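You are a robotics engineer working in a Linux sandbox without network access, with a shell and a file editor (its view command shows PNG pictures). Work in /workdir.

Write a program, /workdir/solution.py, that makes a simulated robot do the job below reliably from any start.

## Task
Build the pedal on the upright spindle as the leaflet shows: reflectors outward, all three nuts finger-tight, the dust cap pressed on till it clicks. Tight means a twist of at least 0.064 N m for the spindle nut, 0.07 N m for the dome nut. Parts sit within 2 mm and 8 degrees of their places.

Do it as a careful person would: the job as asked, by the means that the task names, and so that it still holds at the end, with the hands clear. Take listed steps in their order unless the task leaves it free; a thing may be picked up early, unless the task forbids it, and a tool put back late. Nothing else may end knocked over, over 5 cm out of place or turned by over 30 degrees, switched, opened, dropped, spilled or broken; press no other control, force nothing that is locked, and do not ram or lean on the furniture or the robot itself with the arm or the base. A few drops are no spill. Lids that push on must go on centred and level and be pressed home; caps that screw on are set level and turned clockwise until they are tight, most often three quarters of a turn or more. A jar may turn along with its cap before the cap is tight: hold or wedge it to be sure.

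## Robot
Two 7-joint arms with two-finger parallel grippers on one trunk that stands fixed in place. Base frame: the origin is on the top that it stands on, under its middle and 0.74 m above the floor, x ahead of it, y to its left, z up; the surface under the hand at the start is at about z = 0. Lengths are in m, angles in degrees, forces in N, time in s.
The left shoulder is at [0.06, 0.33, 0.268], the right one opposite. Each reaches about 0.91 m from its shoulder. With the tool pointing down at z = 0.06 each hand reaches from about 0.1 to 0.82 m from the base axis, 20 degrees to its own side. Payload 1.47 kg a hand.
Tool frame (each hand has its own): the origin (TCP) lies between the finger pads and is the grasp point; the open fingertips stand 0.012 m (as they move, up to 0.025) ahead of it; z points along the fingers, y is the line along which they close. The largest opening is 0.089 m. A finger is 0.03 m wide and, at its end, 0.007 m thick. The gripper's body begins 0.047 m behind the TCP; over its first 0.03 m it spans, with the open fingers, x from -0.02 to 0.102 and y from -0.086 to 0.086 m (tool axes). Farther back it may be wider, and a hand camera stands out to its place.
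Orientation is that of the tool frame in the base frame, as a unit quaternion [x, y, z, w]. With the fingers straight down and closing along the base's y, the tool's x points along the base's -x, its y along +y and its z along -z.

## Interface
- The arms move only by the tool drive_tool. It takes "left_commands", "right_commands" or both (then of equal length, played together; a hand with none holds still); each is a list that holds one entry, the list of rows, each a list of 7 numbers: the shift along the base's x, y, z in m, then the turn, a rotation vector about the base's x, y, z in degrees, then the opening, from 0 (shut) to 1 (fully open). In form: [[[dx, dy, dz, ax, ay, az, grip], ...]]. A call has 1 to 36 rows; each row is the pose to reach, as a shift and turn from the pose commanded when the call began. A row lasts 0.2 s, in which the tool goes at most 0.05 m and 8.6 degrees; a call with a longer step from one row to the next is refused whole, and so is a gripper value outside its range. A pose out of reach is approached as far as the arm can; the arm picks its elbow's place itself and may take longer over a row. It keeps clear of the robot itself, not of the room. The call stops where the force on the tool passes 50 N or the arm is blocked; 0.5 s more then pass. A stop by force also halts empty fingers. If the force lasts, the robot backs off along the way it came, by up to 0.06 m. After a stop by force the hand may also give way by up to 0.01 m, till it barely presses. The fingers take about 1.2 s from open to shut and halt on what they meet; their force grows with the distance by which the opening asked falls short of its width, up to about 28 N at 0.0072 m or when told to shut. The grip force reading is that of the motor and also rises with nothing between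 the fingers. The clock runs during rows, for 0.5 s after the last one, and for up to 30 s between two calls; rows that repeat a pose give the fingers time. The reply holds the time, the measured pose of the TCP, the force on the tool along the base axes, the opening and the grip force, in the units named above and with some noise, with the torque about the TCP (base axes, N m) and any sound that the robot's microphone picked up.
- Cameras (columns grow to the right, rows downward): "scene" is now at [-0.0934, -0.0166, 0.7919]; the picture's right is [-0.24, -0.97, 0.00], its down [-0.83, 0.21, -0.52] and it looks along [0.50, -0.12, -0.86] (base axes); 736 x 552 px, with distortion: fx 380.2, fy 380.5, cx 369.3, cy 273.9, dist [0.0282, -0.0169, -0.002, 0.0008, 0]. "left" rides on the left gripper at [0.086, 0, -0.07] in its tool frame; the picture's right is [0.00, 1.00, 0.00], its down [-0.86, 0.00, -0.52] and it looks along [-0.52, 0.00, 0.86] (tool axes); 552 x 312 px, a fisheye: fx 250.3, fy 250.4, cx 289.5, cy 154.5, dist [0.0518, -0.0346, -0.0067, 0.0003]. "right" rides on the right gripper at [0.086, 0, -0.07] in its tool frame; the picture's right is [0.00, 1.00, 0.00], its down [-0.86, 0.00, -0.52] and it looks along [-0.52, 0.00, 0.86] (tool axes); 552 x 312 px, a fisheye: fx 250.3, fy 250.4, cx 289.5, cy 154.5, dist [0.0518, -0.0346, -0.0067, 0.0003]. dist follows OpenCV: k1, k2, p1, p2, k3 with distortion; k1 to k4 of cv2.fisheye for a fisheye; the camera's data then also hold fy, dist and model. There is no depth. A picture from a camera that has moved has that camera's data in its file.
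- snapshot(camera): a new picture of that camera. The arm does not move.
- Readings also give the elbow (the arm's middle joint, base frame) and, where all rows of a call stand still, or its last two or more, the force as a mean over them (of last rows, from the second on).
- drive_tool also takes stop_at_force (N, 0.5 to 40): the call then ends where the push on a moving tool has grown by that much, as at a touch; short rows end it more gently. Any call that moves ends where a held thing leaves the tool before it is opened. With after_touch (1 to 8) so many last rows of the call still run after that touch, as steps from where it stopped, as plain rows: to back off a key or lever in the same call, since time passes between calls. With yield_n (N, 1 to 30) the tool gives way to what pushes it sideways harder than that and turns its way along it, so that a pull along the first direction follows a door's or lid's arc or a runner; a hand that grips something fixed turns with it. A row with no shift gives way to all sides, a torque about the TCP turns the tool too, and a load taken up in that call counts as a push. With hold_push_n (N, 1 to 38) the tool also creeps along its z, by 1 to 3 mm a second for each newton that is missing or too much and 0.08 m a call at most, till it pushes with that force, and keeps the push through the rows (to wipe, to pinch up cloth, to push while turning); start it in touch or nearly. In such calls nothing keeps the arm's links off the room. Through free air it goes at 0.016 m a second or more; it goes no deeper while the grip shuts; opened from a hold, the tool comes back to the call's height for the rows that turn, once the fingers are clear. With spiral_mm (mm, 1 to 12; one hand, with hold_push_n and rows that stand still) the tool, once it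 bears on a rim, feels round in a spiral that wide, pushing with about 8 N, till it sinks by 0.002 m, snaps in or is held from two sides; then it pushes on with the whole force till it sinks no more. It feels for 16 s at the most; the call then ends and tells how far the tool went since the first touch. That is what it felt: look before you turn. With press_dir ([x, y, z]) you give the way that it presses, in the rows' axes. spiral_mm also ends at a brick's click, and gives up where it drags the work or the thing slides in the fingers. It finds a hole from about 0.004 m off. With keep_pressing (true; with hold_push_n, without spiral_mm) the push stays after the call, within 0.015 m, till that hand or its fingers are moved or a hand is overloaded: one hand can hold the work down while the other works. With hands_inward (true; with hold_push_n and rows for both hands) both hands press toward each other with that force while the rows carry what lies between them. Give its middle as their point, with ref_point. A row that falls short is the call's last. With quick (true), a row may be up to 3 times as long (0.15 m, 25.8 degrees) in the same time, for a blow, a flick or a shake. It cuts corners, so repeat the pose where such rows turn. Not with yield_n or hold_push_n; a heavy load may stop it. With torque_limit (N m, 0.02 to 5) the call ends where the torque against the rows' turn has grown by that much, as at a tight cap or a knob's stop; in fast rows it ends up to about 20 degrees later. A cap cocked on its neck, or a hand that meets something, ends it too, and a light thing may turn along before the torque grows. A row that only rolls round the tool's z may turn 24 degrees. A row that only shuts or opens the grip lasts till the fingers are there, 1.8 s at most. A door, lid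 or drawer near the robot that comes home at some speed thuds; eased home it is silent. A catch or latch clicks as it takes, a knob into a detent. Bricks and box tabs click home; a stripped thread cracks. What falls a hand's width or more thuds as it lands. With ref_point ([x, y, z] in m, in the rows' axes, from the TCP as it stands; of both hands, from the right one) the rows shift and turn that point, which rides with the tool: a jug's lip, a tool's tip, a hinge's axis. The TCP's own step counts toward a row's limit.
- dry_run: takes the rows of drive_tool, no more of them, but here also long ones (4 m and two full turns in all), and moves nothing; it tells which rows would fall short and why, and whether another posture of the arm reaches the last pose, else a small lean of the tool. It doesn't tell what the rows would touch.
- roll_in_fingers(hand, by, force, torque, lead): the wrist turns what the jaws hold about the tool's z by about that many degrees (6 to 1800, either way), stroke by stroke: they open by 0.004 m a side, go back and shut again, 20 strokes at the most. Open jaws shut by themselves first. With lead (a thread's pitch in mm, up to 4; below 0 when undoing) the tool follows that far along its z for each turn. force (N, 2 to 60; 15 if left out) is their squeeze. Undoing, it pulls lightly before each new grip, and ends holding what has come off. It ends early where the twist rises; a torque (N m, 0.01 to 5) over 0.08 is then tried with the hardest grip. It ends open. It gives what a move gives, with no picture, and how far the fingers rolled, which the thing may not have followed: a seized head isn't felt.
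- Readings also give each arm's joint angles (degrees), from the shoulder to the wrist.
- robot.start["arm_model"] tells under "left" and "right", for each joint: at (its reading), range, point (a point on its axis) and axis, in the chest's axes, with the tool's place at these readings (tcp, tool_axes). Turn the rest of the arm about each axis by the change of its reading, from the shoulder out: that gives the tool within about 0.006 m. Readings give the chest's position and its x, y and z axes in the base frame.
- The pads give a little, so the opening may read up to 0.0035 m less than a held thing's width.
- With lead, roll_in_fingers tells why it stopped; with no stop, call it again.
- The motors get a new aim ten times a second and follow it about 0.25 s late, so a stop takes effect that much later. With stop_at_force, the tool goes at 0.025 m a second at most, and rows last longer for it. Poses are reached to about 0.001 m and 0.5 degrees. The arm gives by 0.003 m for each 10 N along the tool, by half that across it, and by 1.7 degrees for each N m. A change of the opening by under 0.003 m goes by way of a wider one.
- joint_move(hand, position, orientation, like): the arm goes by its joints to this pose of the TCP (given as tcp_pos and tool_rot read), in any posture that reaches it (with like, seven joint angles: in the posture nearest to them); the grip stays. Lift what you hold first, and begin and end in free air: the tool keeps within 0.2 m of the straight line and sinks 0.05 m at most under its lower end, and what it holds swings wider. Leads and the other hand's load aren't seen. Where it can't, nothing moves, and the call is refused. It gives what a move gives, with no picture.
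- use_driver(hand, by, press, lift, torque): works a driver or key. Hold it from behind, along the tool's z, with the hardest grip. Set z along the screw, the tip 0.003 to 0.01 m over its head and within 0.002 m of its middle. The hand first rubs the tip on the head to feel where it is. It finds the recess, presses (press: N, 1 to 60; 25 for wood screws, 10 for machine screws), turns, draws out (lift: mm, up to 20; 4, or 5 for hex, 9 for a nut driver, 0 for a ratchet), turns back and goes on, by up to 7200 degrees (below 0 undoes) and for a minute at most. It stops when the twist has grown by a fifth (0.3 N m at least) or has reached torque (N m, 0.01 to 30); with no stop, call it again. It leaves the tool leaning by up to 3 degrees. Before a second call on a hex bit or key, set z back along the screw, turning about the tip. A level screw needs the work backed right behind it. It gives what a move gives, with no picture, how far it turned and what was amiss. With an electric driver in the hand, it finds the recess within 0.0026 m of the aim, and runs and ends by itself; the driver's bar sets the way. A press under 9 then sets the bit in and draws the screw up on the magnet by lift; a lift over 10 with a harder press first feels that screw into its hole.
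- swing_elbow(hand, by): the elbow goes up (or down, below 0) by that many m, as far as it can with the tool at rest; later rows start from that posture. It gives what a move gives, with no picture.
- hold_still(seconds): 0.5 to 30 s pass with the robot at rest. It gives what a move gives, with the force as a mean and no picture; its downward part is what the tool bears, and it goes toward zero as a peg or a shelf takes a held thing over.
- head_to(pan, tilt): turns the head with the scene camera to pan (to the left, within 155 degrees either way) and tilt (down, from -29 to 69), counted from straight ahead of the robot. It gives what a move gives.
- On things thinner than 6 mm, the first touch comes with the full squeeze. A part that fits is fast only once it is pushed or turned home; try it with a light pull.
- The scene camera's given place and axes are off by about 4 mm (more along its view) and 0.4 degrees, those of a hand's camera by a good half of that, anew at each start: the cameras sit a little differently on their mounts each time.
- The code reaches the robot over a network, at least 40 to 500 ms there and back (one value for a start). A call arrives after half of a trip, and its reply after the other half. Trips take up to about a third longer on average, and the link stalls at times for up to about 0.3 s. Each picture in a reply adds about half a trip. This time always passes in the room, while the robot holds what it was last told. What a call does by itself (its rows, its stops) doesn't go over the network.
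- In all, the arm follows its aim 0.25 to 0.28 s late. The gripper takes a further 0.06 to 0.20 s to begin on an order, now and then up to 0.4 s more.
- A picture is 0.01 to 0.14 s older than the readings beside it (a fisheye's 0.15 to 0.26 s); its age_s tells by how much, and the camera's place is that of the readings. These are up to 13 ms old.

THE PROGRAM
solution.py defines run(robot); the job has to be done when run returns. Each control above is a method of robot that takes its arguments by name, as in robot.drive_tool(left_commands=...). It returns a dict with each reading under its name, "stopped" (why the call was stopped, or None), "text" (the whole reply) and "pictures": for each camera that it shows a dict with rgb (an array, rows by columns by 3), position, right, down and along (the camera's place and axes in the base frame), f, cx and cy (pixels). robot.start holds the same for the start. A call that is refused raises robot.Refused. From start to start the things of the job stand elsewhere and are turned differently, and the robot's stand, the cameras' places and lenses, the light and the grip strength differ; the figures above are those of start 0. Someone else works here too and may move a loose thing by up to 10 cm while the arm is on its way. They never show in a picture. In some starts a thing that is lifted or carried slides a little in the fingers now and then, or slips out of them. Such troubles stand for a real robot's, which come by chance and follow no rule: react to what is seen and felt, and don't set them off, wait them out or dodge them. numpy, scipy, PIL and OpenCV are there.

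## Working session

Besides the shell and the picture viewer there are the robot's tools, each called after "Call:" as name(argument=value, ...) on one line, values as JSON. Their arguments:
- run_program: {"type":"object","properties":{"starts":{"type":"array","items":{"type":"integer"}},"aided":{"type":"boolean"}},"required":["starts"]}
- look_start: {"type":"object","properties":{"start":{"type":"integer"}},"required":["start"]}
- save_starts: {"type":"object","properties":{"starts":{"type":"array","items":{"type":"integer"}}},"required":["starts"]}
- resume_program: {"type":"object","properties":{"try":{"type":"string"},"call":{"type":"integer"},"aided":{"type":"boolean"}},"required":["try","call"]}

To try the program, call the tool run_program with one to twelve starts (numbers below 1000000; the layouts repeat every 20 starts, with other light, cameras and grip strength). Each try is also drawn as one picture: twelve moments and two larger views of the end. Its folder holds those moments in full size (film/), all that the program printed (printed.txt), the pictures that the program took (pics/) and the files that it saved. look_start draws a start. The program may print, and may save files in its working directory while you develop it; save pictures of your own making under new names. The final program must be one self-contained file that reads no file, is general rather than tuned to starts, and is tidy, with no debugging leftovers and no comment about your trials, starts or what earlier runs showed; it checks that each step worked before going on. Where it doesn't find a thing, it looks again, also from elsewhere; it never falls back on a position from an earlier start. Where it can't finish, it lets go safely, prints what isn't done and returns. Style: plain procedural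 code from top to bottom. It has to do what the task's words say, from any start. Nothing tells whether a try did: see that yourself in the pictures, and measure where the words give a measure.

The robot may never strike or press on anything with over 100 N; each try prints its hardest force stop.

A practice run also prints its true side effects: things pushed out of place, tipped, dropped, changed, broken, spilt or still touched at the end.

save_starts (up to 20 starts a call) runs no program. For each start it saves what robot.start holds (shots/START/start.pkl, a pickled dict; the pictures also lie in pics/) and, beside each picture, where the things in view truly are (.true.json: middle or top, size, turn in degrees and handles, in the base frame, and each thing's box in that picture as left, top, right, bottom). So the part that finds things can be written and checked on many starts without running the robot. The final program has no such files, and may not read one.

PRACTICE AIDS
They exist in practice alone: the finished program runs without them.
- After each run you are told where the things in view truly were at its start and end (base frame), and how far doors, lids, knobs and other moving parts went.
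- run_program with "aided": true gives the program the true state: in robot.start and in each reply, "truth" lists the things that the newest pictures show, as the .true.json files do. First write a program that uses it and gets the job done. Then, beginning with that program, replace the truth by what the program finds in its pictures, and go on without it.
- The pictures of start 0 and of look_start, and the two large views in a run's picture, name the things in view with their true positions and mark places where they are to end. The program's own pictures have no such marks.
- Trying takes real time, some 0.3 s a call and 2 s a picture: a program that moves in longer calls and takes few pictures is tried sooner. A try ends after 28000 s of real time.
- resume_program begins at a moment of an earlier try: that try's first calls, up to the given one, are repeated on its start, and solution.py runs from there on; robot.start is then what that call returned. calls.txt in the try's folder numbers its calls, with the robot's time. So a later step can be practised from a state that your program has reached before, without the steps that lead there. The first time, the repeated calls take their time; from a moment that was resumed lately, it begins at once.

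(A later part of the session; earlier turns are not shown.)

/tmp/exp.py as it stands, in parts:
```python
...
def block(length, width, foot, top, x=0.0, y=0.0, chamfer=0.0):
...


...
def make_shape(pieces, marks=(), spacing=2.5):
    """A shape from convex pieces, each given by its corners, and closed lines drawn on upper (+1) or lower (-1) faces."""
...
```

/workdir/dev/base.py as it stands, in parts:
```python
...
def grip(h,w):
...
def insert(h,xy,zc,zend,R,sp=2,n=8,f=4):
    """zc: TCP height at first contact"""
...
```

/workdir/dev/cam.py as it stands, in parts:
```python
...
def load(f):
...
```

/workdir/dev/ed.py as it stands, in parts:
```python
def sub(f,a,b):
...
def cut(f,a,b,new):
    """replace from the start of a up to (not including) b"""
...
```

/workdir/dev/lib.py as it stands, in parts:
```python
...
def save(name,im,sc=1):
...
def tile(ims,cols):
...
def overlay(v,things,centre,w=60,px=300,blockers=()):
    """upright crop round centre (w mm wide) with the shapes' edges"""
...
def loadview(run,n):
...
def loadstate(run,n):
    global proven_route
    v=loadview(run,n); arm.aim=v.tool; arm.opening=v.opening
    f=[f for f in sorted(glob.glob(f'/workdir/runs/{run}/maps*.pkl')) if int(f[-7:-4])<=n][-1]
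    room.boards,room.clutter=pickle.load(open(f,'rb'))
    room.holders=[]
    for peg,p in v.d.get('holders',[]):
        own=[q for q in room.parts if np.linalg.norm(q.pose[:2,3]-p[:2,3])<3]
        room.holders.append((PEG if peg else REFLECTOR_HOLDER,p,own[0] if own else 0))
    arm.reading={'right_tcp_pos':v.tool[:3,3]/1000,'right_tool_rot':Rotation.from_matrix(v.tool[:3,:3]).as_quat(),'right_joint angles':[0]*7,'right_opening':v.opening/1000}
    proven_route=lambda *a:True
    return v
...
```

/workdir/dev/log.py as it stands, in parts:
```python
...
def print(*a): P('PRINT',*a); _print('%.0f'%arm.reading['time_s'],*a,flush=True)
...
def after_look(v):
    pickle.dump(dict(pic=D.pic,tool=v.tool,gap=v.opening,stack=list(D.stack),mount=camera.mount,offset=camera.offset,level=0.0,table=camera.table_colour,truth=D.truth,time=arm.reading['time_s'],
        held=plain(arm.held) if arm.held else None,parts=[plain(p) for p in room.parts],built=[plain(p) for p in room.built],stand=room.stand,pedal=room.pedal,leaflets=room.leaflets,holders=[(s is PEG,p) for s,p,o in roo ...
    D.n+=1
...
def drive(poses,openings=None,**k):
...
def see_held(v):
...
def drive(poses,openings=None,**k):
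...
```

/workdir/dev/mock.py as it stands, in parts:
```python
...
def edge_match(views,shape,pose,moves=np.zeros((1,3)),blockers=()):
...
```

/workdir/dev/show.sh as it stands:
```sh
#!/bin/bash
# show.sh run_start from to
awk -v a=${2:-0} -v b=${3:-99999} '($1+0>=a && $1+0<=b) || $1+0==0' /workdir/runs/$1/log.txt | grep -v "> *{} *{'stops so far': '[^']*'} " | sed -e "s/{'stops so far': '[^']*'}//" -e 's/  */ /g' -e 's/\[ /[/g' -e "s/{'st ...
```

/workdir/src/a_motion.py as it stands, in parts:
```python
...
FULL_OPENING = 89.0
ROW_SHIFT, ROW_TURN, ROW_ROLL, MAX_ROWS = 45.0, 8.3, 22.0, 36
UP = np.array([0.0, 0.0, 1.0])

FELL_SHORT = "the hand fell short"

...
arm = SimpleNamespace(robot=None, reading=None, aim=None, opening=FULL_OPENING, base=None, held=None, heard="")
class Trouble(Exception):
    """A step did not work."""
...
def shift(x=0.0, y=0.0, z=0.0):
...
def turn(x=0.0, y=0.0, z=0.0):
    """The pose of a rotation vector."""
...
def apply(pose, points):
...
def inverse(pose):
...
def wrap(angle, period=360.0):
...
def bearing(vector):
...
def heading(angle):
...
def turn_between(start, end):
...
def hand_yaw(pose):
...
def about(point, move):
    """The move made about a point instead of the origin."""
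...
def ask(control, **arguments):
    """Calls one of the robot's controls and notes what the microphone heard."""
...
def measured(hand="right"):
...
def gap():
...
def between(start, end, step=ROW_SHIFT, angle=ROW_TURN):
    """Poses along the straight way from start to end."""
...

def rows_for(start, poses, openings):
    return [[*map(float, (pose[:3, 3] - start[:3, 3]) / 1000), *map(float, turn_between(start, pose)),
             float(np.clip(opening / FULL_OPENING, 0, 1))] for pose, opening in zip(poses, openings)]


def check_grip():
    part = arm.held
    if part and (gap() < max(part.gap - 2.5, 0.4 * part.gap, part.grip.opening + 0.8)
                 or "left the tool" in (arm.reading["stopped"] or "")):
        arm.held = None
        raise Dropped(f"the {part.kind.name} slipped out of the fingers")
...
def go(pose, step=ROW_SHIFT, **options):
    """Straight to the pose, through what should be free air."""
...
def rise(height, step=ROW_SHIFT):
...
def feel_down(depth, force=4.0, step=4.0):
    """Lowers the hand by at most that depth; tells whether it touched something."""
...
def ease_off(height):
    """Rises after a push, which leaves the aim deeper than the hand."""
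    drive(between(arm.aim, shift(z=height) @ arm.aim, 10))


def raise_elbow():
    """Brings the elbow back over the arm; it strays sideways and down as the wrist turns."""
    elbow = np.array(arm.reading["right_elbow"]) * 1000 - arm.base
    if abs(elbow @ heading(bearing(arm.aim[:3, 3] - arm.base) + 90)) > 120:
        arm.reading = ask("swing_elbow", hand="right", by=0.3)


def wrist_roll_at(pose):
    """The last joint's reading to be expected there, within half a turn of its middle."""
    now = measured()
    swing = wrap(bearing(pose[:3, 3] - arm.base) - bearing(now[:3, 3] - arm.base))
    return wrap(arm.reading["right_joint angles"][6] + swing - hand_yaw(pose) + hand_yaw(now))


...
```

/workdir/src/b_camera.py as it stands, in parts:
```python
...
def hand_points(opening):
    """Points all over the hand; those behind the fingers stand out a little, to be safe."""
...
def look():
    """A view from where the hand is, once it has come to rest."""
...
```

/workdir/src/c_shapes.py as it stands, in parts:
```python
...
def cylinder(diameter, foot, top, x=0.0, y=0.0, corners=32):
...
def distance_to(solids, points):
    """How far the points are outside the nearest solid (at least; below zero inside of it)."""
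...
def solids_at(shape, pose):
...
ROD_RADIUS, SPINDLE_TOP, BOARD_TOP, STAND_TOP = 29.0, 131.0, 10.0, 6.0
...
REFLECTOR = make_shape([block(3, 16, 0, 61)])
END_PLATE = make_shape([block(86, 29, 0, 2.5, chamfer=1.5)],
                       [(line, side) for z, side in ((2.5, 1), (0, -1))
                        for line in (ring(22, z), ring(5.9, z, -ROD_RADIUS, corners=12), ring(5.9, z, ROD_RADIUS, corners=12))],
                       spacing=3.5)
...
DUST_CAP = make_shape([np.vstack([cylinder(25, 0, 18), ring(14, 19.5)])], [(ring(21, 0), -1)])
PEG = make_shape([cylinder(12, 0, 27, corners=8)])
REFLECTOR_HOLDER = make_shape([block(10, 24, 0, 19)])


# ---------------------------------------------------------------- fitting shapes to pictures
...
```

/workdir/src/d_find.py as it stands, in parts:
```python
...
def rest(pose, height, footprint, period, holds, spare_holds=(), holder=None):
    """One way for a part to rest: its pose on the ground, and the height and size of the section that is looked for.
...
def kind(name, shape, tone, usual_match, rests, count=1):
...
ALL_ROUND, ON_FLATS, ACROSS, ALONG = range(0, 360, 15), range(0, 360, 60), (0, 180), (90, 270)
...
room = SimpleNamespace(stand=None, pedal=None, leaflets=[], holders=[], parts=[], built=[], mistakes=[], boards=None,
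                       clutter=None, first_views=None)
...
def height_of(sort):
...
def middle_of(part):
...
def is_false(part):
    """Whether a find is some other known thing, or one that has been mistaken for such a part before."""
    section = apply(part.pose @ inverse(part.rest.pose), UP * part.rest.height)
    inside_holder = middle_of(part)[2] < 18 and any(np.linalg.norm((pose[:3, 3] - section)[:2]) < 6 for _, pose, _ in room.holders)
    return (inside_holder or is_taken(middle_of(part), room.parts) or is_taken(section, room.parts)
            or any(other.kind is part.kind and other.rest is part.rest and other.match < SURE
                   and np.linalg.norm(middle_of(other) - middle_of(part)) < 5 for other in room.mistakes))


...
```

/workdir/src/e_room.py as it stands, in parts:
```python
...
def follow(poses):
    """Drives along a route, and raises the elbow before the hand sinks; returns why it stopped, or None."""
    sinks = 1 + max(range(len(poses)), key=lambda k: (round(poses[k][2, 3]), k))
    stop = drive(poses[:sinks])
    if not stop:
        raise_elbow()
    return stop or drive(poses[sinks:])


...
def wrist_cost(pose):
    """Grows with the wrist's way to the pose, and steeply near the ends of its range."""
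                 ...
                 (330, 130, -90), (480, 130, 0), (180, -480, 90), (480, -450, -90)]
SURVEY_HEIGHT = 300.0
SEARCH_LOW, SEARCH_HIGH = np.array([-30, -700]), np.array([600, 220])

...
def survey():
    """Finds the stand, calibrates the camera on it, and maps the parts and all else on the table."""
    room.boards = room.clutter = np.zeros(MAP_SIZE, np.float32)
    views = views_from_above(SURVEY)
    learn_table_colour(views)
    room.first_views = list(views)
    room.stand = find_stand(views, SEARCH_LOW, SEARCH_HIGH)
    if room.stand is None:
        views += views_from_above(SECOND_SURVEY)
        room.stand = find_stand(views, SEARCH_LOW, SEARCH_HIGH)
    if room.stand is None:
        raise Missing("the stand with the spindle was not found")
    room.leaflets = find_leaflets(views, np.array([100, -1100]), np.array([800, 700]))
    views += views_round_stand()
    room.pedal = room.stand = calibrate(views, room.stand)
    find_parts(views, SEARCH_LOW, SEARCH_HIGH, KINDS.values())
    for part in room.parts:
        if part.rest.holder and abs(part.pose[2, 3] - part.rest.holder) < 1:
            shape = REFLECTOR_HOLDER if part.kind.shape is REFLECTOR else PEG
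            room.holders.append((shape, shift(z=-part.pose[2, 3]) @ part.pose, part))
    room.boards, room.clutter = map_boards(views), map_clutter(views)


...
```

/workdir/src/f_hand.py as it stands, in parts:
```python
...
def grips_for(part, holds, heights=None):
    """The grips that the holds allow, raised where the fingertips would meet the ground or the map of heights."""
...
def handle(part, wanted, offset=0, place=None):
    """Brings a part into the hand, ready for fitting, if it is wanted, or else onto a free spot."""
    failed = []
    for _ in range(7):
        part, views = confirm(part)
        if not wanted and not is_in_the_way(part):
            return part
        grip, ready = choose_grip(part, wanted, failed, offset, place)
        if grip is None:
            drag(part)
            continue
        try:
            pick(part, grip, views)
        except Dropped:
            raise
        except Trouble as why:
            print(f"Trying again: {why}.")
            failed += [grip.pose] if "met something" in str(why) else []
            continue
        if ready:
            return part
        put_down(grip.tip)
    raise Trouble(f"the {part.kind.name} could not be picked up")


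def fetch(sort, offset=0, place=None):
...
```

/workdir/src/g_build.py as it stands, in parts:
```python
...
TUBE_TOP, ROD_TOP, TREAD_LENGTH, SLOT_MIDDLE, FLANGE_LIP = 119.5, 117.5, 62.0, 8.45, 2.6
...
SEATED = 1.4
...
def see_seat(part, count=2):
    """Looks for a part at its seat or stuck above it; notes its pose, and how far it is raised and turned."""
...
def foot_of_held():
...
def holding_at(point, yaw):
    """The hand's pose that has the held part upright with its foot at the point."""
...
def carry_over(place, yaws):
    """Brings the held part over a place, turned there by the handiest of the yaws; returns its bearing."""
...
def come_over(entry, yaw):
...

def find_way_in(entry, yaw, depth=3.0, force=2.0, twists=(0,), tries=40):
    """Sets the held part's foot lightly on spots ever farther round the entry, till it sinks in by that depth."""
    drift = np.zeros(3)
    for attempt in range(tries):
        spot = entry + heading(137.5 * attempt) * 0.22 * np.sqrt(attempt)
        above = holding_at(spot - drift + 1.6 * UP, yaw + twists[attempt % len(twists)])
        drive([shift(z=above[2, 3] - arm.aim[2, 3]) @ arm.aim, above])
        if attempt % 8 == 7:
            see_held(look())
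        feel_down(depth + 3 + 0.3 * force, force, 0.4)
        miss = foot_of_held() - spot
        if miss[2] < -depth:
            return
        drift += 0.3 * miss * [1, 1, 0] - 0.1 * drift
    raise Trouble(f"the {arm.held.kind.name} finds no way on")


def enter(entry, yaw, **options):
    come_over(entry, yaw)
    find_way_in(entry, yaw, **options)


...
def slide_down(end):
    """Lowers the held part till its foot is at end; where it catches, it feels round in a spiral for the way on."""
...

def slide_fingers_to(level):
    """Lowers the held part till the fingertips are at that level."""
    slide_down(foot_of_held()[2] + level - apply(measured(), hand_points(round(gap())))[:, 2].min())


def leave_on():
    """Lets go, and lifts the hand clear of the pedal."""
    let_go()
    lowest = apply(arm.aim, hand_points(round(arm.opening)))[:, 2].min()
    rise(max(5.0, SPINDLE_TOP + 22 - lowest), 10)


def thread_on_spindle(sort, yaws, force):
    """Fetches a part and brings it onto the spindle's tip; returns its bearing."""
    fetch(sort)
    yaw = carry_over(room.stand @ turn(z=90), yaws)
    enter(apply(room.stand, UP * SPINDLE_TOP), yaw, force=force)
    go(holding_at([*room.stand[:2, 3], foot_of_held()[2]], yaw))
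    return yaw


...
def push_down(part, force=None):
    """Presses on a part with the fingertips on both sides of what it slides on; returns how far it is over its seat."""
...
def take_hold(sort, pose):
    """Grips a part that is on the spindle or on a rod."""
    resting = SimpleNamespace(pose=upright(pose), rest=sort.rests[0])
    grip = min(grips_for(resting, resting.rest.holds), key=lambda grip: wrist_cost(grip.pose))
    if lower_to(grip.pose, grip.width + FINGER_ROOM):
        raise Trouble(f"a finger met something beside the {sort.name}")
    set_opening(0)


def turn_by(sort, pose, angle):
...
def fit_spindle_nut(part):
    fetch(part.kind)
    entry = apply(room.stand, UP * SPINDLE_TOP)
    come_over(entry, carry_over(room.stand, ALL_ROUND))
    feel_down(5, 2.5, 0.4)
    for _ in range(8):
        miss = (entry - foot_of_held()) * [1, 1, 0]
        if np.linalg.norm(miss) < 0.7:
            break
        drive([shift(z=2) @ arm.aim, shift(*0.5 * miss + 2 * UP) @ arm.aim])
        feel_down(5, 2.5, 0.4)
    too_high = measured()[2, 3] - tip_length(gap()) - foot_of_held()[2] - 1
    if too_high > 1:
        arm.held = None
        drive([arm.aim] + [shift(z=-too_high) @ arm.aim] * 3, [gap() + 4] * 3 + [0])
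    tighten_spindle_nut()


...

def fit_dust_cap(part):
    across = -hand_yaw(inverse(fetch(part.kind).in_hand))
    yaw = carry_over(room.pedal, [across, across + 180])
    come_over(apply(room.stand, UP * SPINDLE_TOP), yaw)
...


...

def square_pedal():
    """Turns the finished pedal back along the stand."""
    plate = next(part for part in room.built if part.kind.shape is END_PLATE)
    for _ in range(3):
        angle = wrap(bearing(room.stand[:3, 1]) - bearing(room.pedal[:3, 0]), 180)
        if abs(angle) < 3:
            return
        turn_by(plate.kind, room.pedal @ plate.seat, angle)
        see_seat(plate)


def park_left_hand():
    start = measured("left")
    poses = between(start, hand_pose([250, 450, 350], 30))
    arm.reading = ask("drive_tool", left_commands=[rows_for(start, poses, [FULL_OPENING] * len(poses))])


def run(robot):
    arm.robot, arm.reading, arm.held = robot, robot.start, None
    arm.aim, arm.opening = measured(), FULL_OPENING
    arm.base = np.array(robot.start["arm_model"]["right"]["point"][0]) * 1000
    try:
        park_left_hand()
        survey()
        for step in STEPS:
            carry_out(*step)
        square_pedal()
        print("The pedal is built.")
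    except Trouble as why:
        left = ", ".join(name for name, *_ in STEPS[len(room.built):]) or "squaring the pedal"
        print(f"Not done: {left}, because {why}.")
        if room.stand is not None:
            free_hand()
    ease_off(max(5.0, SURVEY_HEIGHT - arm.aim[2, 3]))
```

```bash
cd /workdir; dev/show.sh 033_start12 1180 1700 200 | grep -v "swing_elbow\|dry:\|PRINT" | awk '$1<1280 || $1>1385' | cut -c1-200 | head -60; grep -c . runs/033_start12/log.txt; grep "close reflector" runs/033_start12/log.txt | tail -14 | sed 's/  */ /g' | cut -c1-170
```

```text
1182.3 close reflector views 145 n 3 [395.9 -372.1 40.5] yaw -0 tilt 0 match 1.25 tb [0.1 0.1 0.5] yaw 0.0 tilt 0
1182.3 grip yaw 90 lean 0 point [0. 0. 17.4] roll 92 clear [6, 6]
1196.5 shut gap 2.7 z 82.3 24.7
1199.8 > {} row 1 (right hand): the held thing left the tool; the commanded pose is now the measured o z 111.7 side [0.1 0. ] F [-0.6, 1.3, 0.9] T [0.0, 0.02, 0.0] gap 0.1 foot [395.6 -372.4 39.4] tb 
1199.8 TROUBLE the reflector slipped out of the fingers
1199.8 free_hand
1202.0 take_stock
1275.7 mount [1.9 -1.7 -0.6] offset [0.8 -0. 0.3] stand [348.2 -180. 0. ] yaw -0.0 leaflets 3 real 1155 cpu 144
1275.7 end plate 341 -339 1.04 ; dust cap 195 -139 1.07 ; reflector 396 -307 1.06 ; dome nut 195 -206 0.93 ; dome nut 251 -190 0.80 L; reflector 365 -389 1.00 L
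1275.7 fit_reflector
1390.6 seat view 176 tread THERE pedal 89.1 [0.4 -0.6] match 0.88 tone 2.55 raised -0.6 turned -0.5 off [-0.1 -0. ] tb [0. -0.4 0.1] yaw -91.0 tilt 180
1404.0 close reflector views 179 n 3 [365.3 -392.2 11.5] yaw 81 L tilt 0 match 0.77 tb [-1.3 20.2 12.5] yaw 180.0 tilt 94
1404.0 grip None
1404.0 grip None
1404.0 grip None
1404.0 grip yaw -181 lean 20 point [-14. 0. 22.] roll 8 clear [1, 0]
1416.2 > f5 row 9 z 52.8 side [0.7 -1.2] F [-1.4, -2.0, 2.4] T [0.03, 0.04, 0.02] gap 24.8 
1417.2 TROUBLE a finger met something beside the reflector
1429.7 close reflector views 183 n 3 [369.5 -393.9 11.5] yaw -90 L tilt 0 match 0.71 tb [-5.5 22.9 12.5] yaw 180.0 tilt 94
1429.7 grip None
1429.7 grip None
1429.7 grip None
1429.7 grip yaw -180 lean 30 point [-14. 0. 22.] roll -4 clear [4, 0]
1441.7 > f5 row 8 z 54.8 side [0.1 0.6] F [-0.3, -0.5, 2.8] T [0.06, -0.01, -0.01] gap 25.3 
1442.7 TROUBLE a finger met something beside the reflector
1455.2 close reflector views 187 n 3 [369.8 -394. 11.5] yaw -117 L tilt 0 match 0.78 tb [-5.8 23. 12.5] yaw 180.0 tilt 94
1455.2 grip None
1455.2 grip None
1455.2 grip None
1455.2 grip None
1455.2 drag
1489.9 > {'hold_push_n': 3} z 34.3 side [-13.3 -14. ] F [2.0, 1.4, 3.3] T [0.03, -0.01, -0.02] gap 0.0 
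1507.0 close reflector views 190 n 3 [347.6 -400.1 6. ] yaw -90 L tilt 9 match 0.75 tb [11.4 32.1 18. ] yaw 177.0 tilt 94
1507.0 grip None
1507.0 grip None
1507.0 grip None
1507.0 grip None
1507.0 drag
1507.0 TROUBLE the hand can't get at the reflector
1507.0 free_hand
1510.7 fit_reflector
1524.0 seat view 193 tread THERE pedal 89.0 [0.5 -0.6] match 1.02 tone 2.37 raised -0.3 turned -0.7 off [-0.1 0.2] tb [-0.3 -0.5 -0.2] yaw -91.0 tilt 180
1538.0 close reflector views 196 n 3 [350.2 -397. 11.5] yaw 169 L tilt 0 match 0.64 tb [8.8 29. 12.5] yaw 177.0 tilt 94
1538.0 grip None
1538.0 grip None
1538.0 grip None
1538.0 grip yaw -182 lean 30 point [-14. 0. 22.] roll -11 clear [4, 0]
1548.2 > f5 row 9 z 46.7 side [0.3 1.3] F [0.2, 0.1, 0.2] T [0.0, 0.02, 0.01] gap 25.5 
1549.3 TROUBLE a finger met something beside the reflector
1562.0 close reflector views 200 n 3 [346.6 -397.6 11.5] yaw -178 L tilt 0 match 0.63 tb [13.4 29.6 12.5] yaw 177.0 tilt 94
1562.0 grip None
1562.0 grip None
1562.0 grip None
1562.0 grip yaw -185 lean 20 point [-14. 0. 22.] roll -9 clear [1, 0]
1573.0 > f5 row 9 z 46.9 side [0.7 -0.8] F [0.2, -0.3, 2.2] T [0.0, 0.0, 0.0] gap 25.5 
1573.9 TROUBLE a finger met something beside the reflector
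1585.7 close reflector views 204 n 3 [345.7 -399.6 11.5] yaw 154 L tilt 0 match 0.71 tb [14.3 31.6 12.5] yaw 177.0 tilt 94
1585.7 grip None
1585.7 grip None
1585.7 grip None
417
1666.5 close reflector views 211 n 3 [ 326.3 -399.8 11.5] yaw 81 L tilt 0 match 0.72 true-bel [29.7 31.8 12.5] yaw 175.0 tilt 94
1696.5 close reflector views 215 n 3 [ 328.9 -398.9 11.5] yaw 65 L tilt 0 match 0.73 true-bel [27.1 31.9 12.5] yaw 174.0 tilt 94
1727.6 close reflector views 219 n 3 [ 327.3 -397.7 11.5] yaw 65 L tilt 0 match 0.72 true-bel [28.7 31.7 12.5] yaw 174.0 tilt 94
1775.7 close reflector views 226 n 0 NOT THERE [ 326.5 -397.5 11.5] yaw 89 L tilt 3 match 0.72 true-bel [30.5 32.5 12.5] yaw 174.0 tilt 94
1816.2 close reflector views 234 n 3 [ 348.8 -368.2 6.1] yaw -70 L tilt 9 match 0.79 true-bel [ 8.2 3.2 17.9] yaw 174.0 tilt 94
1850.1 close reflector views 240 n 3 [ 346.2 -364.1 11.5] yaw 178 L tilt 0 match 0.57 true-bel [10.8 -0.9 12.5] yaw 174.0 tilt 94
1874.9 close reflector views 244 n 3 [ 345.5 -367. 1.5] yaw -21 L tilt 0 match 0.70 true-bel [11.5 2. 22.5] yaw 174.0 tilt 94
1907.2 close reflector views 250 n 3 [ 349.2 -363.9 11.5] yaw 128 L tilt 0 match 0.67 true-bel [ 7.8 -1.1 12.5] yaw 174.0 tilt 94
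1935.4 close reflector views 254 n 3 [ 354.2 -367.2 20.2] yaw -25 L tilt 4 match 1.01 true-bel [3.8 2.2 3.8] yaw 174.0 tilt 94
1956.8 close reflector views 258 n 3 [ 354.1 -367.6 1.5] yaw -29 L tilt 0 match 0.67 true-bel [ 3.9 2.6 22.5] yaw 174.0 tilt 94
2000.9 close reflector views 264 n 3 [ 353.4 -370.9 11.5] yaw 119 L tilt 0 match 0.77 true-bel [ 4.6 5.9 12.5] yaw 174.0 tilt 94
2026.6 close reflector views 268 n 3 [ 351.4 -374.5 11.5] yaw 121 L tilt 0 match 0.68 true-bel [ 6.6 9.5 12.5] yaw 174.0 tilt 94
2053.3 close reflector views 272 n 0 NOT THERE [ 351.3 -374.6 11.5] yaw 50 L tilt 2 match 0.68 true-bel [14.7 3.6 6.5] yaw -9.0 tilt 80
2097.4 close reflector views 280 n 3 [ 366. -370.8 18.1] yaw 172 L tilt 15 match 1.75 true-bel [-0. -0.2 -0.1] yaw -9.0 tilt 80
```

```bash
cd /workdir; export OMP_NUM_THREADS=1 OPENBLAS_NUM_THREADS=1; cat dev/pv.py; cat dev/dropset.py dev/t55.py; python3 dev/pv.py 3 033_start12:179 033_start12:180 033_start12:181 033_start9:159 033_start9:160 033_start9:161
```

```text
exec(open('/workdir/dev/lib.py').read())
ims=[]
for a in sys.argv[2:]:
    r,n=a.split(':'); d=pickle.load(open(f'/workdir/runs/{r}/view{int(n):03d}.pkl','rb')); ims.append(d['pic']['rgb'].astype(float))
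save('pv',tile(ims,int(sys.argv[1])))
import re
def drops():
    out=[]
    for s in (3,9,12,19):
        for line in open(f'/workdir/runs/030_start{s}/printed.txt'):
            m=re.search(r'DROP (.*) (low|high) from.* to \[(.*?)\] dist \d+ yaw (\S+) tilt (\S+) views (\d+)',line)
            if m: out.append((f'030_start{s}',int(m[6]),m[1],np.array(m[3].split(),float),float(m[4]),float(m[5])))
    return out
exec(open('/workdir/dev/lib.py').read()); exec(open('/workdir/dev/dropset.py').read())
ims=[]
for run,n,name,c,yaw,tilt in drops():
    if name in('dome nut',): continue
    loadstate(run,n); V=[loadview(run,j) for j in (n,n+1,n+2)]; k=KINDS[name]
    best=None
    for way in k.rests:
        for a in (np.arange(0,180,15) if way.footprint[0]>50 else [0]):
            r=examine(V,k,way,c[:2]+[1,-1],a,4)
            if best is None or r.match>best.match: best=r
    m0=best.match; let_lean(V,best)
    err=middle_of(best)-c; t=np.degrees(np.arccos(best.pose[2,2]))
    bad=np.abs(err).max()>1.5 or best.match<0.7
    print(run,n,name,c,tilt,'rest',[r is best.rest for r in k.rests].index(True),'%.2f %.2f'%(m0,best.match),err,'%.0f'%t,'BAD' if bad else '')
    if bad: ims+=[overlay(v,[(k.shape,best.pose)],c,max(45,1.3*np.ptp(k.shape.corners,axis=0).max()),260) for v in V]
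save('a',tile(ims,6))
```

View /workdir/pics/pv.png

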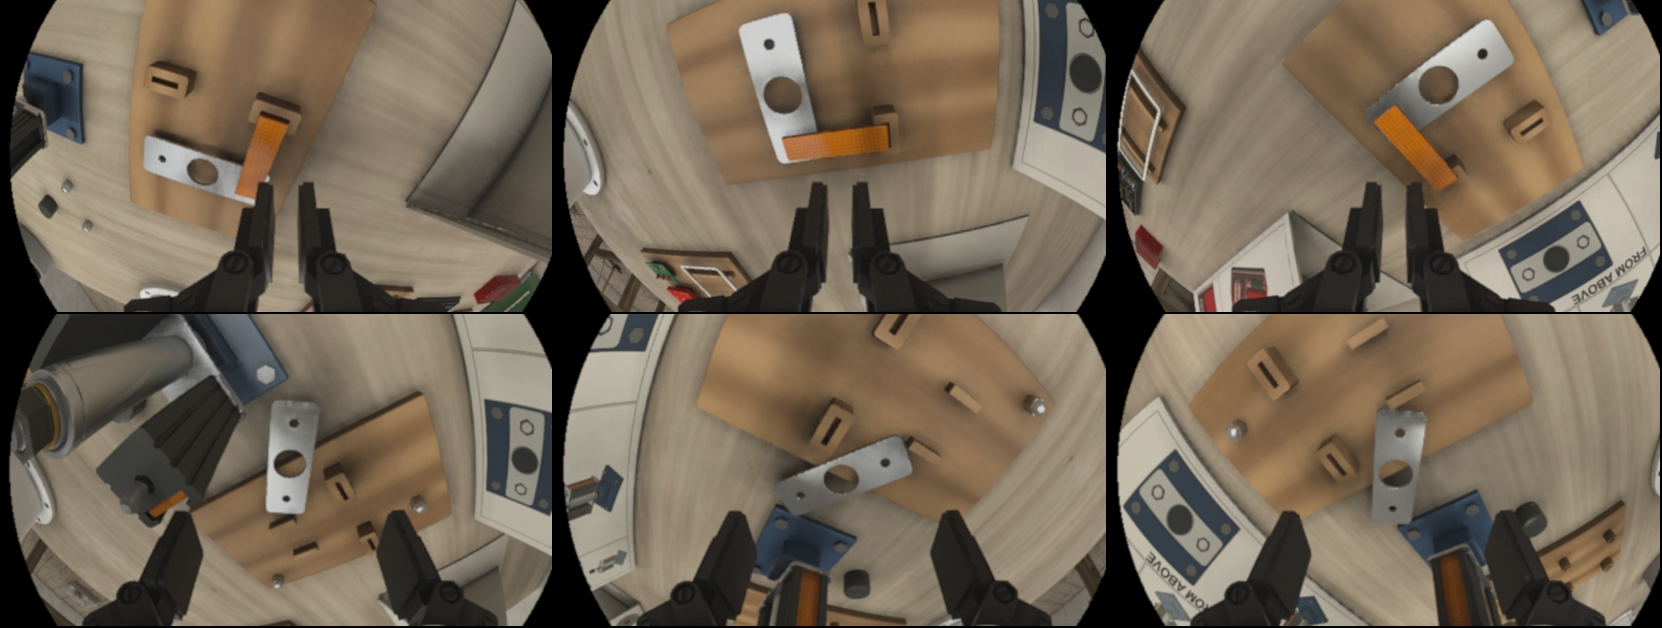

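```bash
cd /workdir; dev/show.sh 033_start12 2095 2170 250 | grep -v "swing_elbow\|PRINT" | awk '{k=$2 $3 $4; if(k!=p) print; p=k}' | head -40; grep -c "dry:" runs/033_start*/log.txt; cat dev/e13.py | head -30
```

```text
2097.4 close reflector views 280 n 3 [366. -370.8 18.1] yaw 172 L tilt 15 match 1.75 tb [-0. -0.2 -0.1] yaw -9.0 tilt 80
2097.4 grip yaw -142 lean 35 point [-14. 0. 22.] roll 162 clear [5, 6]
2122.2 held view 284 0.52 d [-0. -0.1 -0. ] rot [0.3 0. -1.9] foot [343.6 -390.6 74.9] tb [0.8 0.9 -0.6] yaw -18.0 tilt 82
2122.2 picked gap 15.9 lean [11.2 10.3] foot [343.6 -390.6 74.9] tb [0.8 0.9 -0.6] yaw -18.0 tilt 82
2122.2 TROUBLE the hand can't bring the reflector to its place
2122.2 free_hand
2123.6 put_down
2132.9 held view 285 0.55 d [-0. -0.1 0. ] rot [0. -0.1 -0.1] foot [149.1 63. 26.1] tb [-0.7 1.7 -0.2] yaw 5.0 tilt 92
2137.8 > f2.5 row 10 z 28.9 side [0. -0.1] F [0.8, -0.3, 1.1] T [-0.02, -0.02, -0.01] gap 15.9 foot [147.6 62.1 4.6] tb [-0.1 1.6 0.3] yaw 5.0 tilt 92
2140.2 fit_reflector
2156.6 seat view 286 tread THERE pedal 88.8 [0.2 -0.7] match 1.00 tone 2.43 raised -0.4 turned -0.4 off [-0. 0.2] tb [-0.1 -0.3 -0.1] yaw -91.0 tilt 180
2156.6 dry: row 9, 10, 11, 12, 13, 14, 15, 16, 17 (row 9: joint 1 at its end (1 is at the shoulder); short by 0.02 m and 5.0 degrees; another 
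2156.6 dry: row 10, 11, 12, 13, 14, 15, 16, 17, 18, 19 (row 10: joint 1 at its end (1 is at the shoulder); short by 0.011 m and 3.0 degrees; a
2156.6 dry: row 8, 9, 10, 11, 12, 13, 14, 15, 16 (row 8: joint 1 at its end (1 is at the shoulder); short by 0.007 m and 0.0 degrees; another 
2156.6 dry: row 12, 13, 14, 15, 16, 17, 18, 19, 20, 21, 22 (row 12: joint 1 at its end (1 is at the shoulder); short by 0.017 m and 6.0 degree
2156.6 dry: row 8, 9, 10, 11, 12, 13, 14, 15, 16 (row 8: joint 1 at its end (1 is at the shoulder); short by 0.027 m and 3.0 degrees; another 
2156.6 dry: row 12, 13, 14, 15, 16, 17, 18, 19, 20, 21, 22 (row 12: joint 1, 7 at its end (1 is at the shoulder); short by 0.008 m and 98.0 de
2156.6 dry: row 13, 14, 15, 16, 17, 18, 19, 20, 21, 22, 23, 24 (row 13: joint 1 at its end (1 is at the shoulder); short by 0.011 m and 4.0 de
2156.6 dry: row 8, 9, 10, 11, 12, 13, 14, 15, 16 (row 8: joint 1 at its end (1 is at the shoulder); short by 0.007 m and 1.0 degrees; another 
2156.6 dry: row 12, 13, 14, 15, 16, 17, 18, 19, 20, 21 (row 12: joint 1 at its end (1 is at the shoulder); short by 0.014 m and 215.0 degrees;
2156.6 dry: row 15, 16, 17, 18, 19, 20, 21, 22, 23, 24, 25, 26, 27 (row 15: joint 1 at its end (1 is at the shoulder); short by 0.017 m and 8.
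2156.6 dry: row 8, 9, 10, 11, 12, 13, 14, 15 (row 8: joint 1 at its end (1 is at the shoulder); short by 0.019 m and 1.0 degrees; another post
2156.6 dry: row 16, 17, 18, 19, 20, 21, 22, 23, 24, 25, 26, 27, 28, 29 (row 16: joint 1 at its end (1 is at the shoulder); short by 0.013 m an
2156.6 dry: row 8, 9, 10, 11, 12, 13, 14, 15 (row 8: joint 1 at its end (1 is at the shoulder); short by 0.035 m and 2.0 degrees; another post
2156.6 dry: row 18, 19, 20, 21, 22, 23, 24, 25, 26, 27, 28, 29, 30, 31, 32 (row 18: joint 1 at its end (1 is at the shoulder); short by 0.015 
2156.6 dry: row 12, 13, 14, 15, 16, 17, 18, 19, 20, 21, 22 (row 12: joint 1, 7 at its end (1 is at the shoulder); short by 0.023 m and 8.0 deg
2156.6 dry: row 7, 8, 9, 10, 11, 12, 13, 14, 15 (row 7: joint 1 at its end (1 is at the shoulder); short by 0.01 m and 2.0 degrees; another po
2156.6 dry: row 19, 20, 21, 22, 23, 24, 25, 26, 27, 28, 29, 30, 31, 32, 33, 34 (row 19: joint 1 at its end (1 is at the shoulder); short by 0.
2156.6 dry: row 11, 12, 13, 14, 15, 16, 17, 18, 19, 20 (row 11: joint 1, 7 at its end (1 is at the shoulder); short by 0.023 m and 7.0 degrees
2156.6 dry: row 8, 9, 10, 11, 12, 13, 14, 15, 16, 17 (row 8: joint 1 at its end (1 is at the shoulder); short by 0.033 m and 8.0 degrees; anot
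2156.6 TROUBLE the hand finds no place to look from
2156.6 free_hand
runs/033_start12/log.txt:36
runs/033_start3/log.txt:14
runs/033_start6/log.txt:23
runs/033_start9/log.txt:12

import time
np.set_printoptions(linewidth=220, suppress=True, precision=0)
def swivel():
    e=np.array(arm.reading['right_elbow'])*1000; T=measured(); s=arm.base+UP*268
    w=apply(T,[0,0,-247]); d=(w-s)*[1,1,0]; d/=np.linalg.norm(d)
    return 'elbow z %.0f side %.0f'%(e[2],np.cross(d,e-s)[2])
def st(tag): print(tag,'%.1f'%arm.reading['time_s'],measured()[:3,3],'yaw %.0f'%hand_yaw(measured()),swivel(),np.array(arm.reading['right_joint angles']),(arm.reading.get('stopped') or '')[:80])
def run(robot):
    arm.robot, arm.reading, arm.held = robot, robot.start, None
    arm.aim, arm.opening = measured(), FULL_OPENING
    arm.base = np.array(robot.start["arm_model"]["right"]["point"][0]) * 1000
    park_left_hand(); st('start')
    rng=np.random.default_rng(1)
    for swing in (0,1):
        for k in range(14):
            p=[rng.uniform(180,420),rng.uniform(-520,0),rng.choice([200,260])]; yaw=rng.uniform(0,360)
            goal=hand_pose(p,yaw); exp=wrist_roll_at(goal)
            r=drive(way_across(arm.aim,goal)); st('  moved (exp %.0f) %s'%(exp,r or ''))
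            if swing:
                try:
                    arm.reading=ask('swing_elbow',hand='right',by=0.3); st('     swung')
                    if k<2: print(arm.reading['text'][:400])
                except Trouble as e: print(e)
```

```bash
cd /workdir; python3 -c "
import pickle;d=pickle.load(open('shots/12/start.pkl','rb'));m=d['arm_model']['right'];print(m['range']);print(m['at']);print(m['point'][0],m['axis'][0])"; grep "dry:" runs/033_start*/log.txt | sed 's/.*(row [0-9]*: //; s/;.*//' | sort | uniq -c; grep "dry:" runs/033_start12/log.txt | tail -1; tail -12 runs/033_start12/calls.txt | cut -c1-200; for s in 7 9; do grep -v Trying runs/032_start$s/printed.txt | head -44 | tail -14| cut -c1-150; done
```

```text
[[-175.0, 175.0], [-116.0, 118.0], [-175.0, 175.0], [-3.0, 181.0], [-175.0, 175.0], [-95.0, 178.0], [-175.0, 175.0]]
[-66.7, -13.49, 40.45, 110.75, 8.86, 79.68, 151.33]
[0.06, -0.33, 0.0] [0.0, 0.0, 1.0]
     18 joint 1 at its end (1 is at the shoulder)
      3 joint 1, 7 at its end (1 is at the shoulder)
      8 joint 2, 4 at its end (1 is at the shoulder)
     14 joint 2, 7 at its end (1 is at the shoulder)
      5 joint 3, 7 at its end (1 is at the shoulder)
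      2 joint 4 at its end (1 is at the shoulder)
      2 joint 4, 7 at its end (1 is at the shoulder)
      5 joint 6, 7 at its end (1 is at the shoulder)
      4 joint 7 at its end (1 is at the shoulder)
     24 the arm would meet the robot's body
2156.6       dry: row 8, 9, 10, 11, 12, 13, 14, 15, 16, 17 (row 8: joint 1 at its end (1 is at the shoulder); short by 0.033 m and 8.0 degrees; anot
1659 2160.4 s dry_run
1660 2160.6 s dry_run
1661 2160.8 s dry_run
1662 2161.0 s dry_run
1663 2161.2 s dry_run
1664 2161.3 s dry_run
1665 2161.5 s dry_run
1666 2162.8 s drive_tool
1667 2163.7 s drive_tool
1668 2165.1 s drive_tool
1669 2166.0 s drive_tool
1670 2169.5 s drive_tool
time_s: 67.7
left_tcp_pos: [0.2507, 0.4505, 0.3505]
left_tool_rot: [-0.257, 0.966, 0.0, -0.001]
left_ft_force: [-0.3, -0.3, 0.0]
left_wrist_torque: [0.01, -0.01, -0.02]
left_opening: 0.0889
left_gripper_force: 0.3
left_joint angles: [18.4, -58.8, -25.4, 134.2, -21.9, 101.2, -150.1]
left_elbow: [-0.1491, 0.4227, 0.4614]
right_tcp_pos: [0.3718, -0.421, 0.2592]
right_tool_rot: [-0.253, 0.967, -0.002,
  moved (exp 52)  72.1 [388. -71. 259.] yaw -190 elbow z 565 side 6 [ 30. -11.   8. 123.   2.  68.  47.] 
     swung 73.0 [388. -71. 259.] yaw -190 elbow z 565 side 6 [ 30. -11.   8. 123.   2.  68.  47.] 
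  moved (exp -99)  77.0 [ 243. -515.  260.] yaw -128 elbow z 455 side -206 [  9. -59. -37. 146. -31.  88. -64.] 
     swung 74.2 [ 373. -421.  258.] yaw 29 elbow z 547 side -10 [-12. -29.  -4. 139.  -2.  70. 136.] 
time_s: 74.2
left_tcp_pos: [0.2512, 0.4486, 0.3495]
left_tool_rot: [-0.259, 0.966, 0.0, 0.001]
left_ft_force: [-0.2, -0.3, -0.7]
left_wrist_torque: [0.01, 0.03, 0.01]
left_opening: 0.0888
left_gripper_force: 0.1
left_joint angles: [7.6, -55.2, -20.7, 135.1, -17.1, 97.9, -157.0]
left_elbow: [-0.1498, 0.3768, 0.4755]
right_tcp_pos: [0.3733, -0.421, 0.2579]
right_tool_rot: [-0.253, 0.968, 0.001, -0.0
  moved (exp 50)  78.7 [386. -72. 264.] yaw -190 elbow z 566 side 11 [ 26. -12.  11. 123.   2.  68.  46.] 
     swung 79.8 [386. -72. 264.] yaw -190 elbow z 566 side 11 [ 26. -12.  11. 123.   3.  68.  46.] 
```

```bash
cd /workdir; export OMP_NUM_THREADS=1 OPENBLAS_NUM_THREADS=1; cat > dev/t58.py <<'E'
exec(open('/workdir/dev/lib.py').read())
V=[loadview('033_start9',n) for n in (159,160,161,163,164,165)]
P=shift(325.6,-535,0)@turn(z=-90)
def rails(d,w,l,h): return make_shape([block(w,l,10,h,-d),block(w,l,10,h,d)],spacing=2)
best=max(((edge_match(V,rails(d,w,l,h),P)[0],d,w,l,h) for d in np.arange(14,30,1.) for w in (4,6) for l in (20,24,28) for h in (18,)))
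print(best)
save('a',tile([overlay(v,[(rails(*best[1:]),P)],[326,-535,14],90,300) for v in V],6))
E
python3 dev/t58.py
```

```text
(np.float64(0.38642879616701364), np.float64(19.0), 6, 24, 18)
```

View /workdir/pics/a.png

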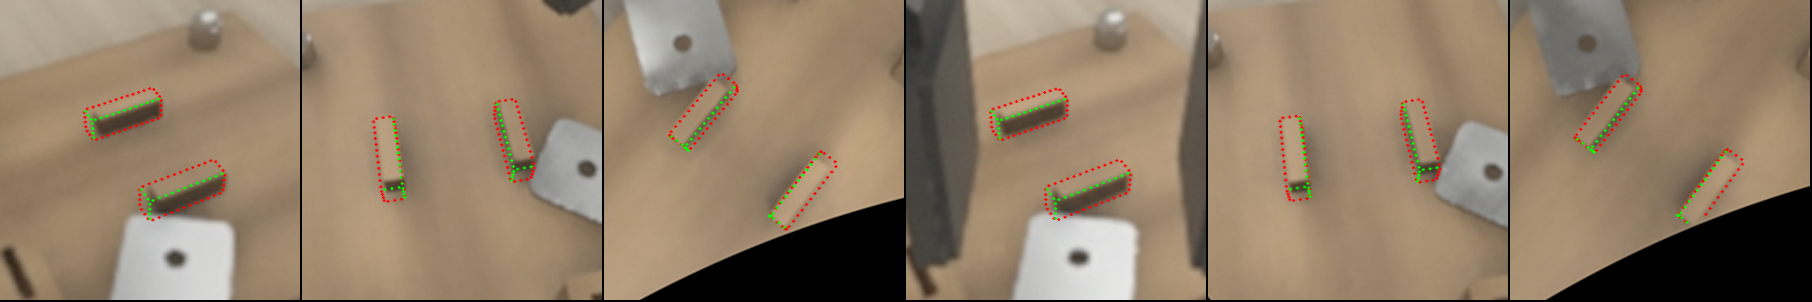

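```bash
cd /workdir; export OMP_NUM_THREADS=1 OPENBLAS_NUM_THREADS=1; python3 - <<'E'
import sys; sys.path.insert(0,'dev')
from ed import *
# holders
sub('c_shapes.py',"""PEG = make_shape([cylinder(12, 0, 27, corners=8)])
REFLECTOR_HOLDER = make_shape([block(10, 24, 0, 19)])
""","""PEG = make_shape([cylinder(12, 0, 27, corners=8)])
HOLDERS = {"reflector": make_shape([block(10, 24, 0, 19)]),
           "end plate": make_shape([block(6, 24, 0, 18, x) for x in (-19, 19)])}
""")
sub('e_room.py',"""            shape = REFLECTOR_HOLDER if part.kind.shape is REFLECTOR else PEG
            room.holders.append((shape, shift(z=-part.pose[2, 3]) @ part.pose, part))
""","""            room.holders.append((HOLDERS.get(part.kind.name, PEG), shift(z=-part.pose[2, 3]) @ part.pose, part))
""")
sub('d_find.py',"""    inside_holder = middle_of(part)[2] < 18 and any(np.linalg.norm((pose[:3, 3] - section)[:2]) < 6 for _, pose, _ in room.holders)
""","""    holders = [planes for shape, pose, _ in room.holders for planes in solids_at(shape, pose)]
    inside_holder = middle_of(part)[2] < 18 and distance_to(holders, np.array([[*section[:2], BOARD_TOP]]))[0] < 0.5
""")
# dry run rows beyond half a turn
sub('a_motion.py',"""def rows_for(start, poses, openings):
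    return [[*map(float, (pose[:3, 3] - start[:3, 3]) / 1000), *map(float, turn_between(start, pose)),
             float(np.clip(opening / FULL_OPENING, 0, 1))] for pose, opening in zip(poses, openings)]
""","""def rows_for(start, poses, openings):
    \"\"\"The robot's rows for the poses; their rotation vectors grow on past half a turn.\"\"\"
    rows, spin = [], np.zeros(3)
    for pose, opening in zip(poses, openings):
        short = turn_between(start, pose)
        long = short * (1 - 360 / max(np.linalg.norm(short), 1e-6))
        spin = long if np.linalg.norm(spin) > 90 and long @ spin > 0 else short
        rows.append([*(pose - start)[:3, 3] / 1000, *spin, np.clip(opening / FULL_OPENING, 0, 1)])
    return np.array(rows).tolist()
""")
sub('a_motion.py',"""    drive(between(arm.aim, shift(z=height) @ arm.aim, 10))
""","""    drive([shift(z=z) @ arm.aim for z in [*np.arange(1.5, min(height, 9), 1.5), *np.arange(9, height, 10), height]])
""")
cut('a_motion.py',"def raise_elbow():","def wrist_roll_at",'''def tidy_posture():
    """Brings the elbow back over the arm and unwinds the shoulder; both stray as the hand moves about."""
    joints, outward = arm.reading["right_joint angles"], bearing(arm.aim[:3, 3] - arm.base)
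    elbow = np.array(arm.reading["right_elbow"]) * 1000 - arm.base
    if abs(joints[2]) > 80:
        low = arm.aim
        rise(max(0.0, FREE_HEIGHT - low[2, 3]))
        arm.reading = ask("joint_move", hand="right", position=(arm.aim[:3, 3] / 1000).tolist(),
                          orientation=Rotation.from_matrix(arm.aim[:3, :3]).as_quat().tolist(),
                          like=[float(angle) for angle in (outward, -15, 0, 120, 0, 70, joints[6])])
        go(low)
    elif abs(elbow @ heading(outward + 90)) > 120:
        arm.reading = ask("swing_elbow", hand="right", by=0.3)


''')
sub('a_motion.py','UP = np.array([0.0, 0.0, 1.0])\n','UP = np.array([0.0, 0.0, 1.0])\nFREE_HEIGHT = 300.0\n')
s=open('src/e_room.py').read().replace('raise_elbow()','tidy_posture()').replace('SURVEY_HEIGHT = 300.0\n','').replace('SURVEY_HEIGHT','FREE_HEIGHT').replace('and raises the elbow before','and tidies the posture before'); open('src/e_room.py','w').write(s)
sub('g_build.py','SURVEY_HEIGHT','FREE_HEIGHT')
# take_hold
sub('g_build.py',"""    grip = min(grips_for(resting, resting.rest.holds), key=lambda grip: wrist_cost(grip.pose))
""","""    grip = min(grips_for(resting, resting.rest.holds[:1]), key=lambda grip: grip.cost + wrist_cost(grip.pose))
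""")
# reflector flip
sub('g_build.py',"""    fetch(part.kind)
    enter(apply(place, UP * TREAD_LENGTH), carry_over(place, ACROSS))
""","""    held = fetch(part.kind)
    if held.in_hand[2, 2] > 0:
        held.in_hand = held.in_hand @ shift(z=height_of(part.kind)) @ turn(x=180)
    enter(apply(place, UP * TREAD_LENGTH), carry_over(place, ACROSS))
""")
# find_way_in: correct by touch
cut('g_build.py',"def find_way_in(","def enter(",'''def find_way_in(entry, yaw, depth=3.0, force=2.0, twists=(0,), tries=30):
    """Sets the held part's foot lightly on spots ever farther round the entry, till it sinks in by that depth."""
    drift, last_level = np.zeros(3), 0.0
    for attempt in range(tries):
        spot = entry + heading(137.5 * attempt) * 0.22 * np.sqrt(attempt)
        above = holding_at(spot - drift + 1.6 * UP, yaw + twists[attempt % len(twists)])
        drive([shift(z=above[2, 3] - arm.aim[2, 3]) @ arm.aim, above])
        if attempt % 8 == 7:
            see_held(look())
        feel_down(depth + 3 + 0.3 * force, force, 0.4)
        miss = foot_of_held() - spot
        if miss[2] < -depth:
            return
        drift += 0.3 * miss * [1, 1, 0] - 0.1 * drift
        early, last_level = min(last_level, miss[2]), miss[2]
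        if early > 1.2:
            # Two early touches running show that the part hangs lower than it seemed to.
            arm.held.in_hand = shift(*-early * measured()[2, :3]) @ arm.held.in_hand
            last_level = 0.0
    raise Trouble(f"the {arm.held.kind.name} finds no way on")


''')
cut('g_build.py',"def slide_fingers_to(","def leave_on(",'''def foot_over_fingertips():
    return foot_of_held()[2] - apply(measured(), hand_points(round(gap())))[:, 2].min()


def slide_fingers_to(level):
    """Lowers the held part till the fingertips are at that level."""
    slide_down(level + foot_over_fingertips())


''')
sub('g_build.py',"""    enter(apply(room.stand, UP * SPINDLE_TOP), yaw, force=force)
""","""    room_below = SPINDLE_TOP - TUBE_TOP - foot_over_fingertips()
    enter(apply(room.stand, UP * SPINDLE_TOP), yaw, depth=np.clip(room_below - 2.5, 1.3, 3), force=force)
""")
# cap
cut('g_build.py',"def fit_dust_cap(","STEPS =",'''def square_pedal():
    """Turns the pedal back along the stand; it follows the nuts a little as they come tight."""
    plate = next(part for part in room.built if part.kind.shape is END_PLATE)
    for _ in range(3):
        angle = wrap(bearing(room.stand[:3, 1]) - bearing(room.pedal[:3, 0]), 180)
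        if abs(angle) < 3.5:
            return
        turn_by(plate.kind, room.pedal @ plate.seat, angle)
        see_seat(plate)
    raise Trouble("the pedal doesn't stay square to the stand")


def fit_dust_cap(part):
    square_pedal()
    across = -hand_yaw(inverse(fetch(part.kind).in_hand))
    yaw = carry_over(room.pedal, [across, across + 180])
    come_over(apply(room.stand, UP * SPINDLE_TOP), yaw)
    arm.heard = ""
    slide_down(TUBE_TOP + 1)
    find_way_in(apply(room.stand, UP * TUBE_TOP), yaw, 1.2, 4)
    leave_on()
    mend_dust_cap(part)


def is_latched():
    """Whether the cap has clicked home since it last popped loose."""
    return arm.heard.rfind("snap") > arm.heard.rfind("pop")


def mend_dust_cap(part):
    for force in (14, 20, 28, 36):
        if push_down(part, force) < SEATED and is_latched():
            return
    raise Trouble("the dust cap didn't click home")


''')
cut('g_build.py','def square_pedal():\n    """Turns the finished','def park_left_hand','')
sub('g_build.py',"""        square_pedal()
        print("The pedal is built.")""","""        square_pedal()
        if not is_latched():
            mend_dust_cap(room.built[-1])
        print("The pedal is built.")""")
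sub('g_build.py','or "squaring the pedal"','or "the last check"')
# picking
sub('f_hand.py',"""            failed += [grip.pose] if "met something" in str(why) else []
""","""            failed.append(grip.pose)
""")
E
sed -i 's/(s is PEG,p) for s,p,o in room.holders/(o.kind.name,p) for s,p,o in room.holders/' dev/log.py
python3 - <<'E'
s=open('/workdir/dev/lib.py').read()
s=s.replace("PEG if peg else REFLECTOR_HOLDER","holder_shape(peg,p)")
s+='''
def holder_shape(peg,p):
    if isinstance(peg,str): return HOLDERS.get(peg,PEG)
    return PEG if peg else HOLDERS['reflector']
'''
open('/workdir/dev/lib.py','w').write(s)
E
grep -n "raise_elbow\|REFLECTOR_HOLDER" src/*; cat dev/t57.py
```

```text
exec(open('/workdir/dev/lib.py').read())
ims=[]
for run in ('025_start10','022_start2','022_start3','022_start7','022_start9','021_start4','021_start6','023_start8','025_start8'):
    seen={}
    for f in sorted(glob.glob(f'/workdir/runs/{run}/view*.pkl')):
        d=pickle.load(open(f,'rb'))
        for t in d['truth']:
            if t['name']=='pedal barrel' and t['tilt']>20:
                c=np.array(t['centre'])*1000
                seen.setdefault((tuple(np.round(c/3)),t['yaw'],t['tilt']),[]).append((np.linalg.norm(np.array(d['pic']['position'])*1000-c),int(f[-7:-4]),c))
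    for k,l in seen.items():
        l.sort(key=lambda e:e[0]); print(run,l[0][2],k[1:],[(round(a),b) for a,b,c in l[:8]],len(l))
        if len(l)>3:
            for a,n,c in l[:5]: ims.append(overlay(loadview(run,n),[],c,150,300))
save('a',tile(ims,5))
```

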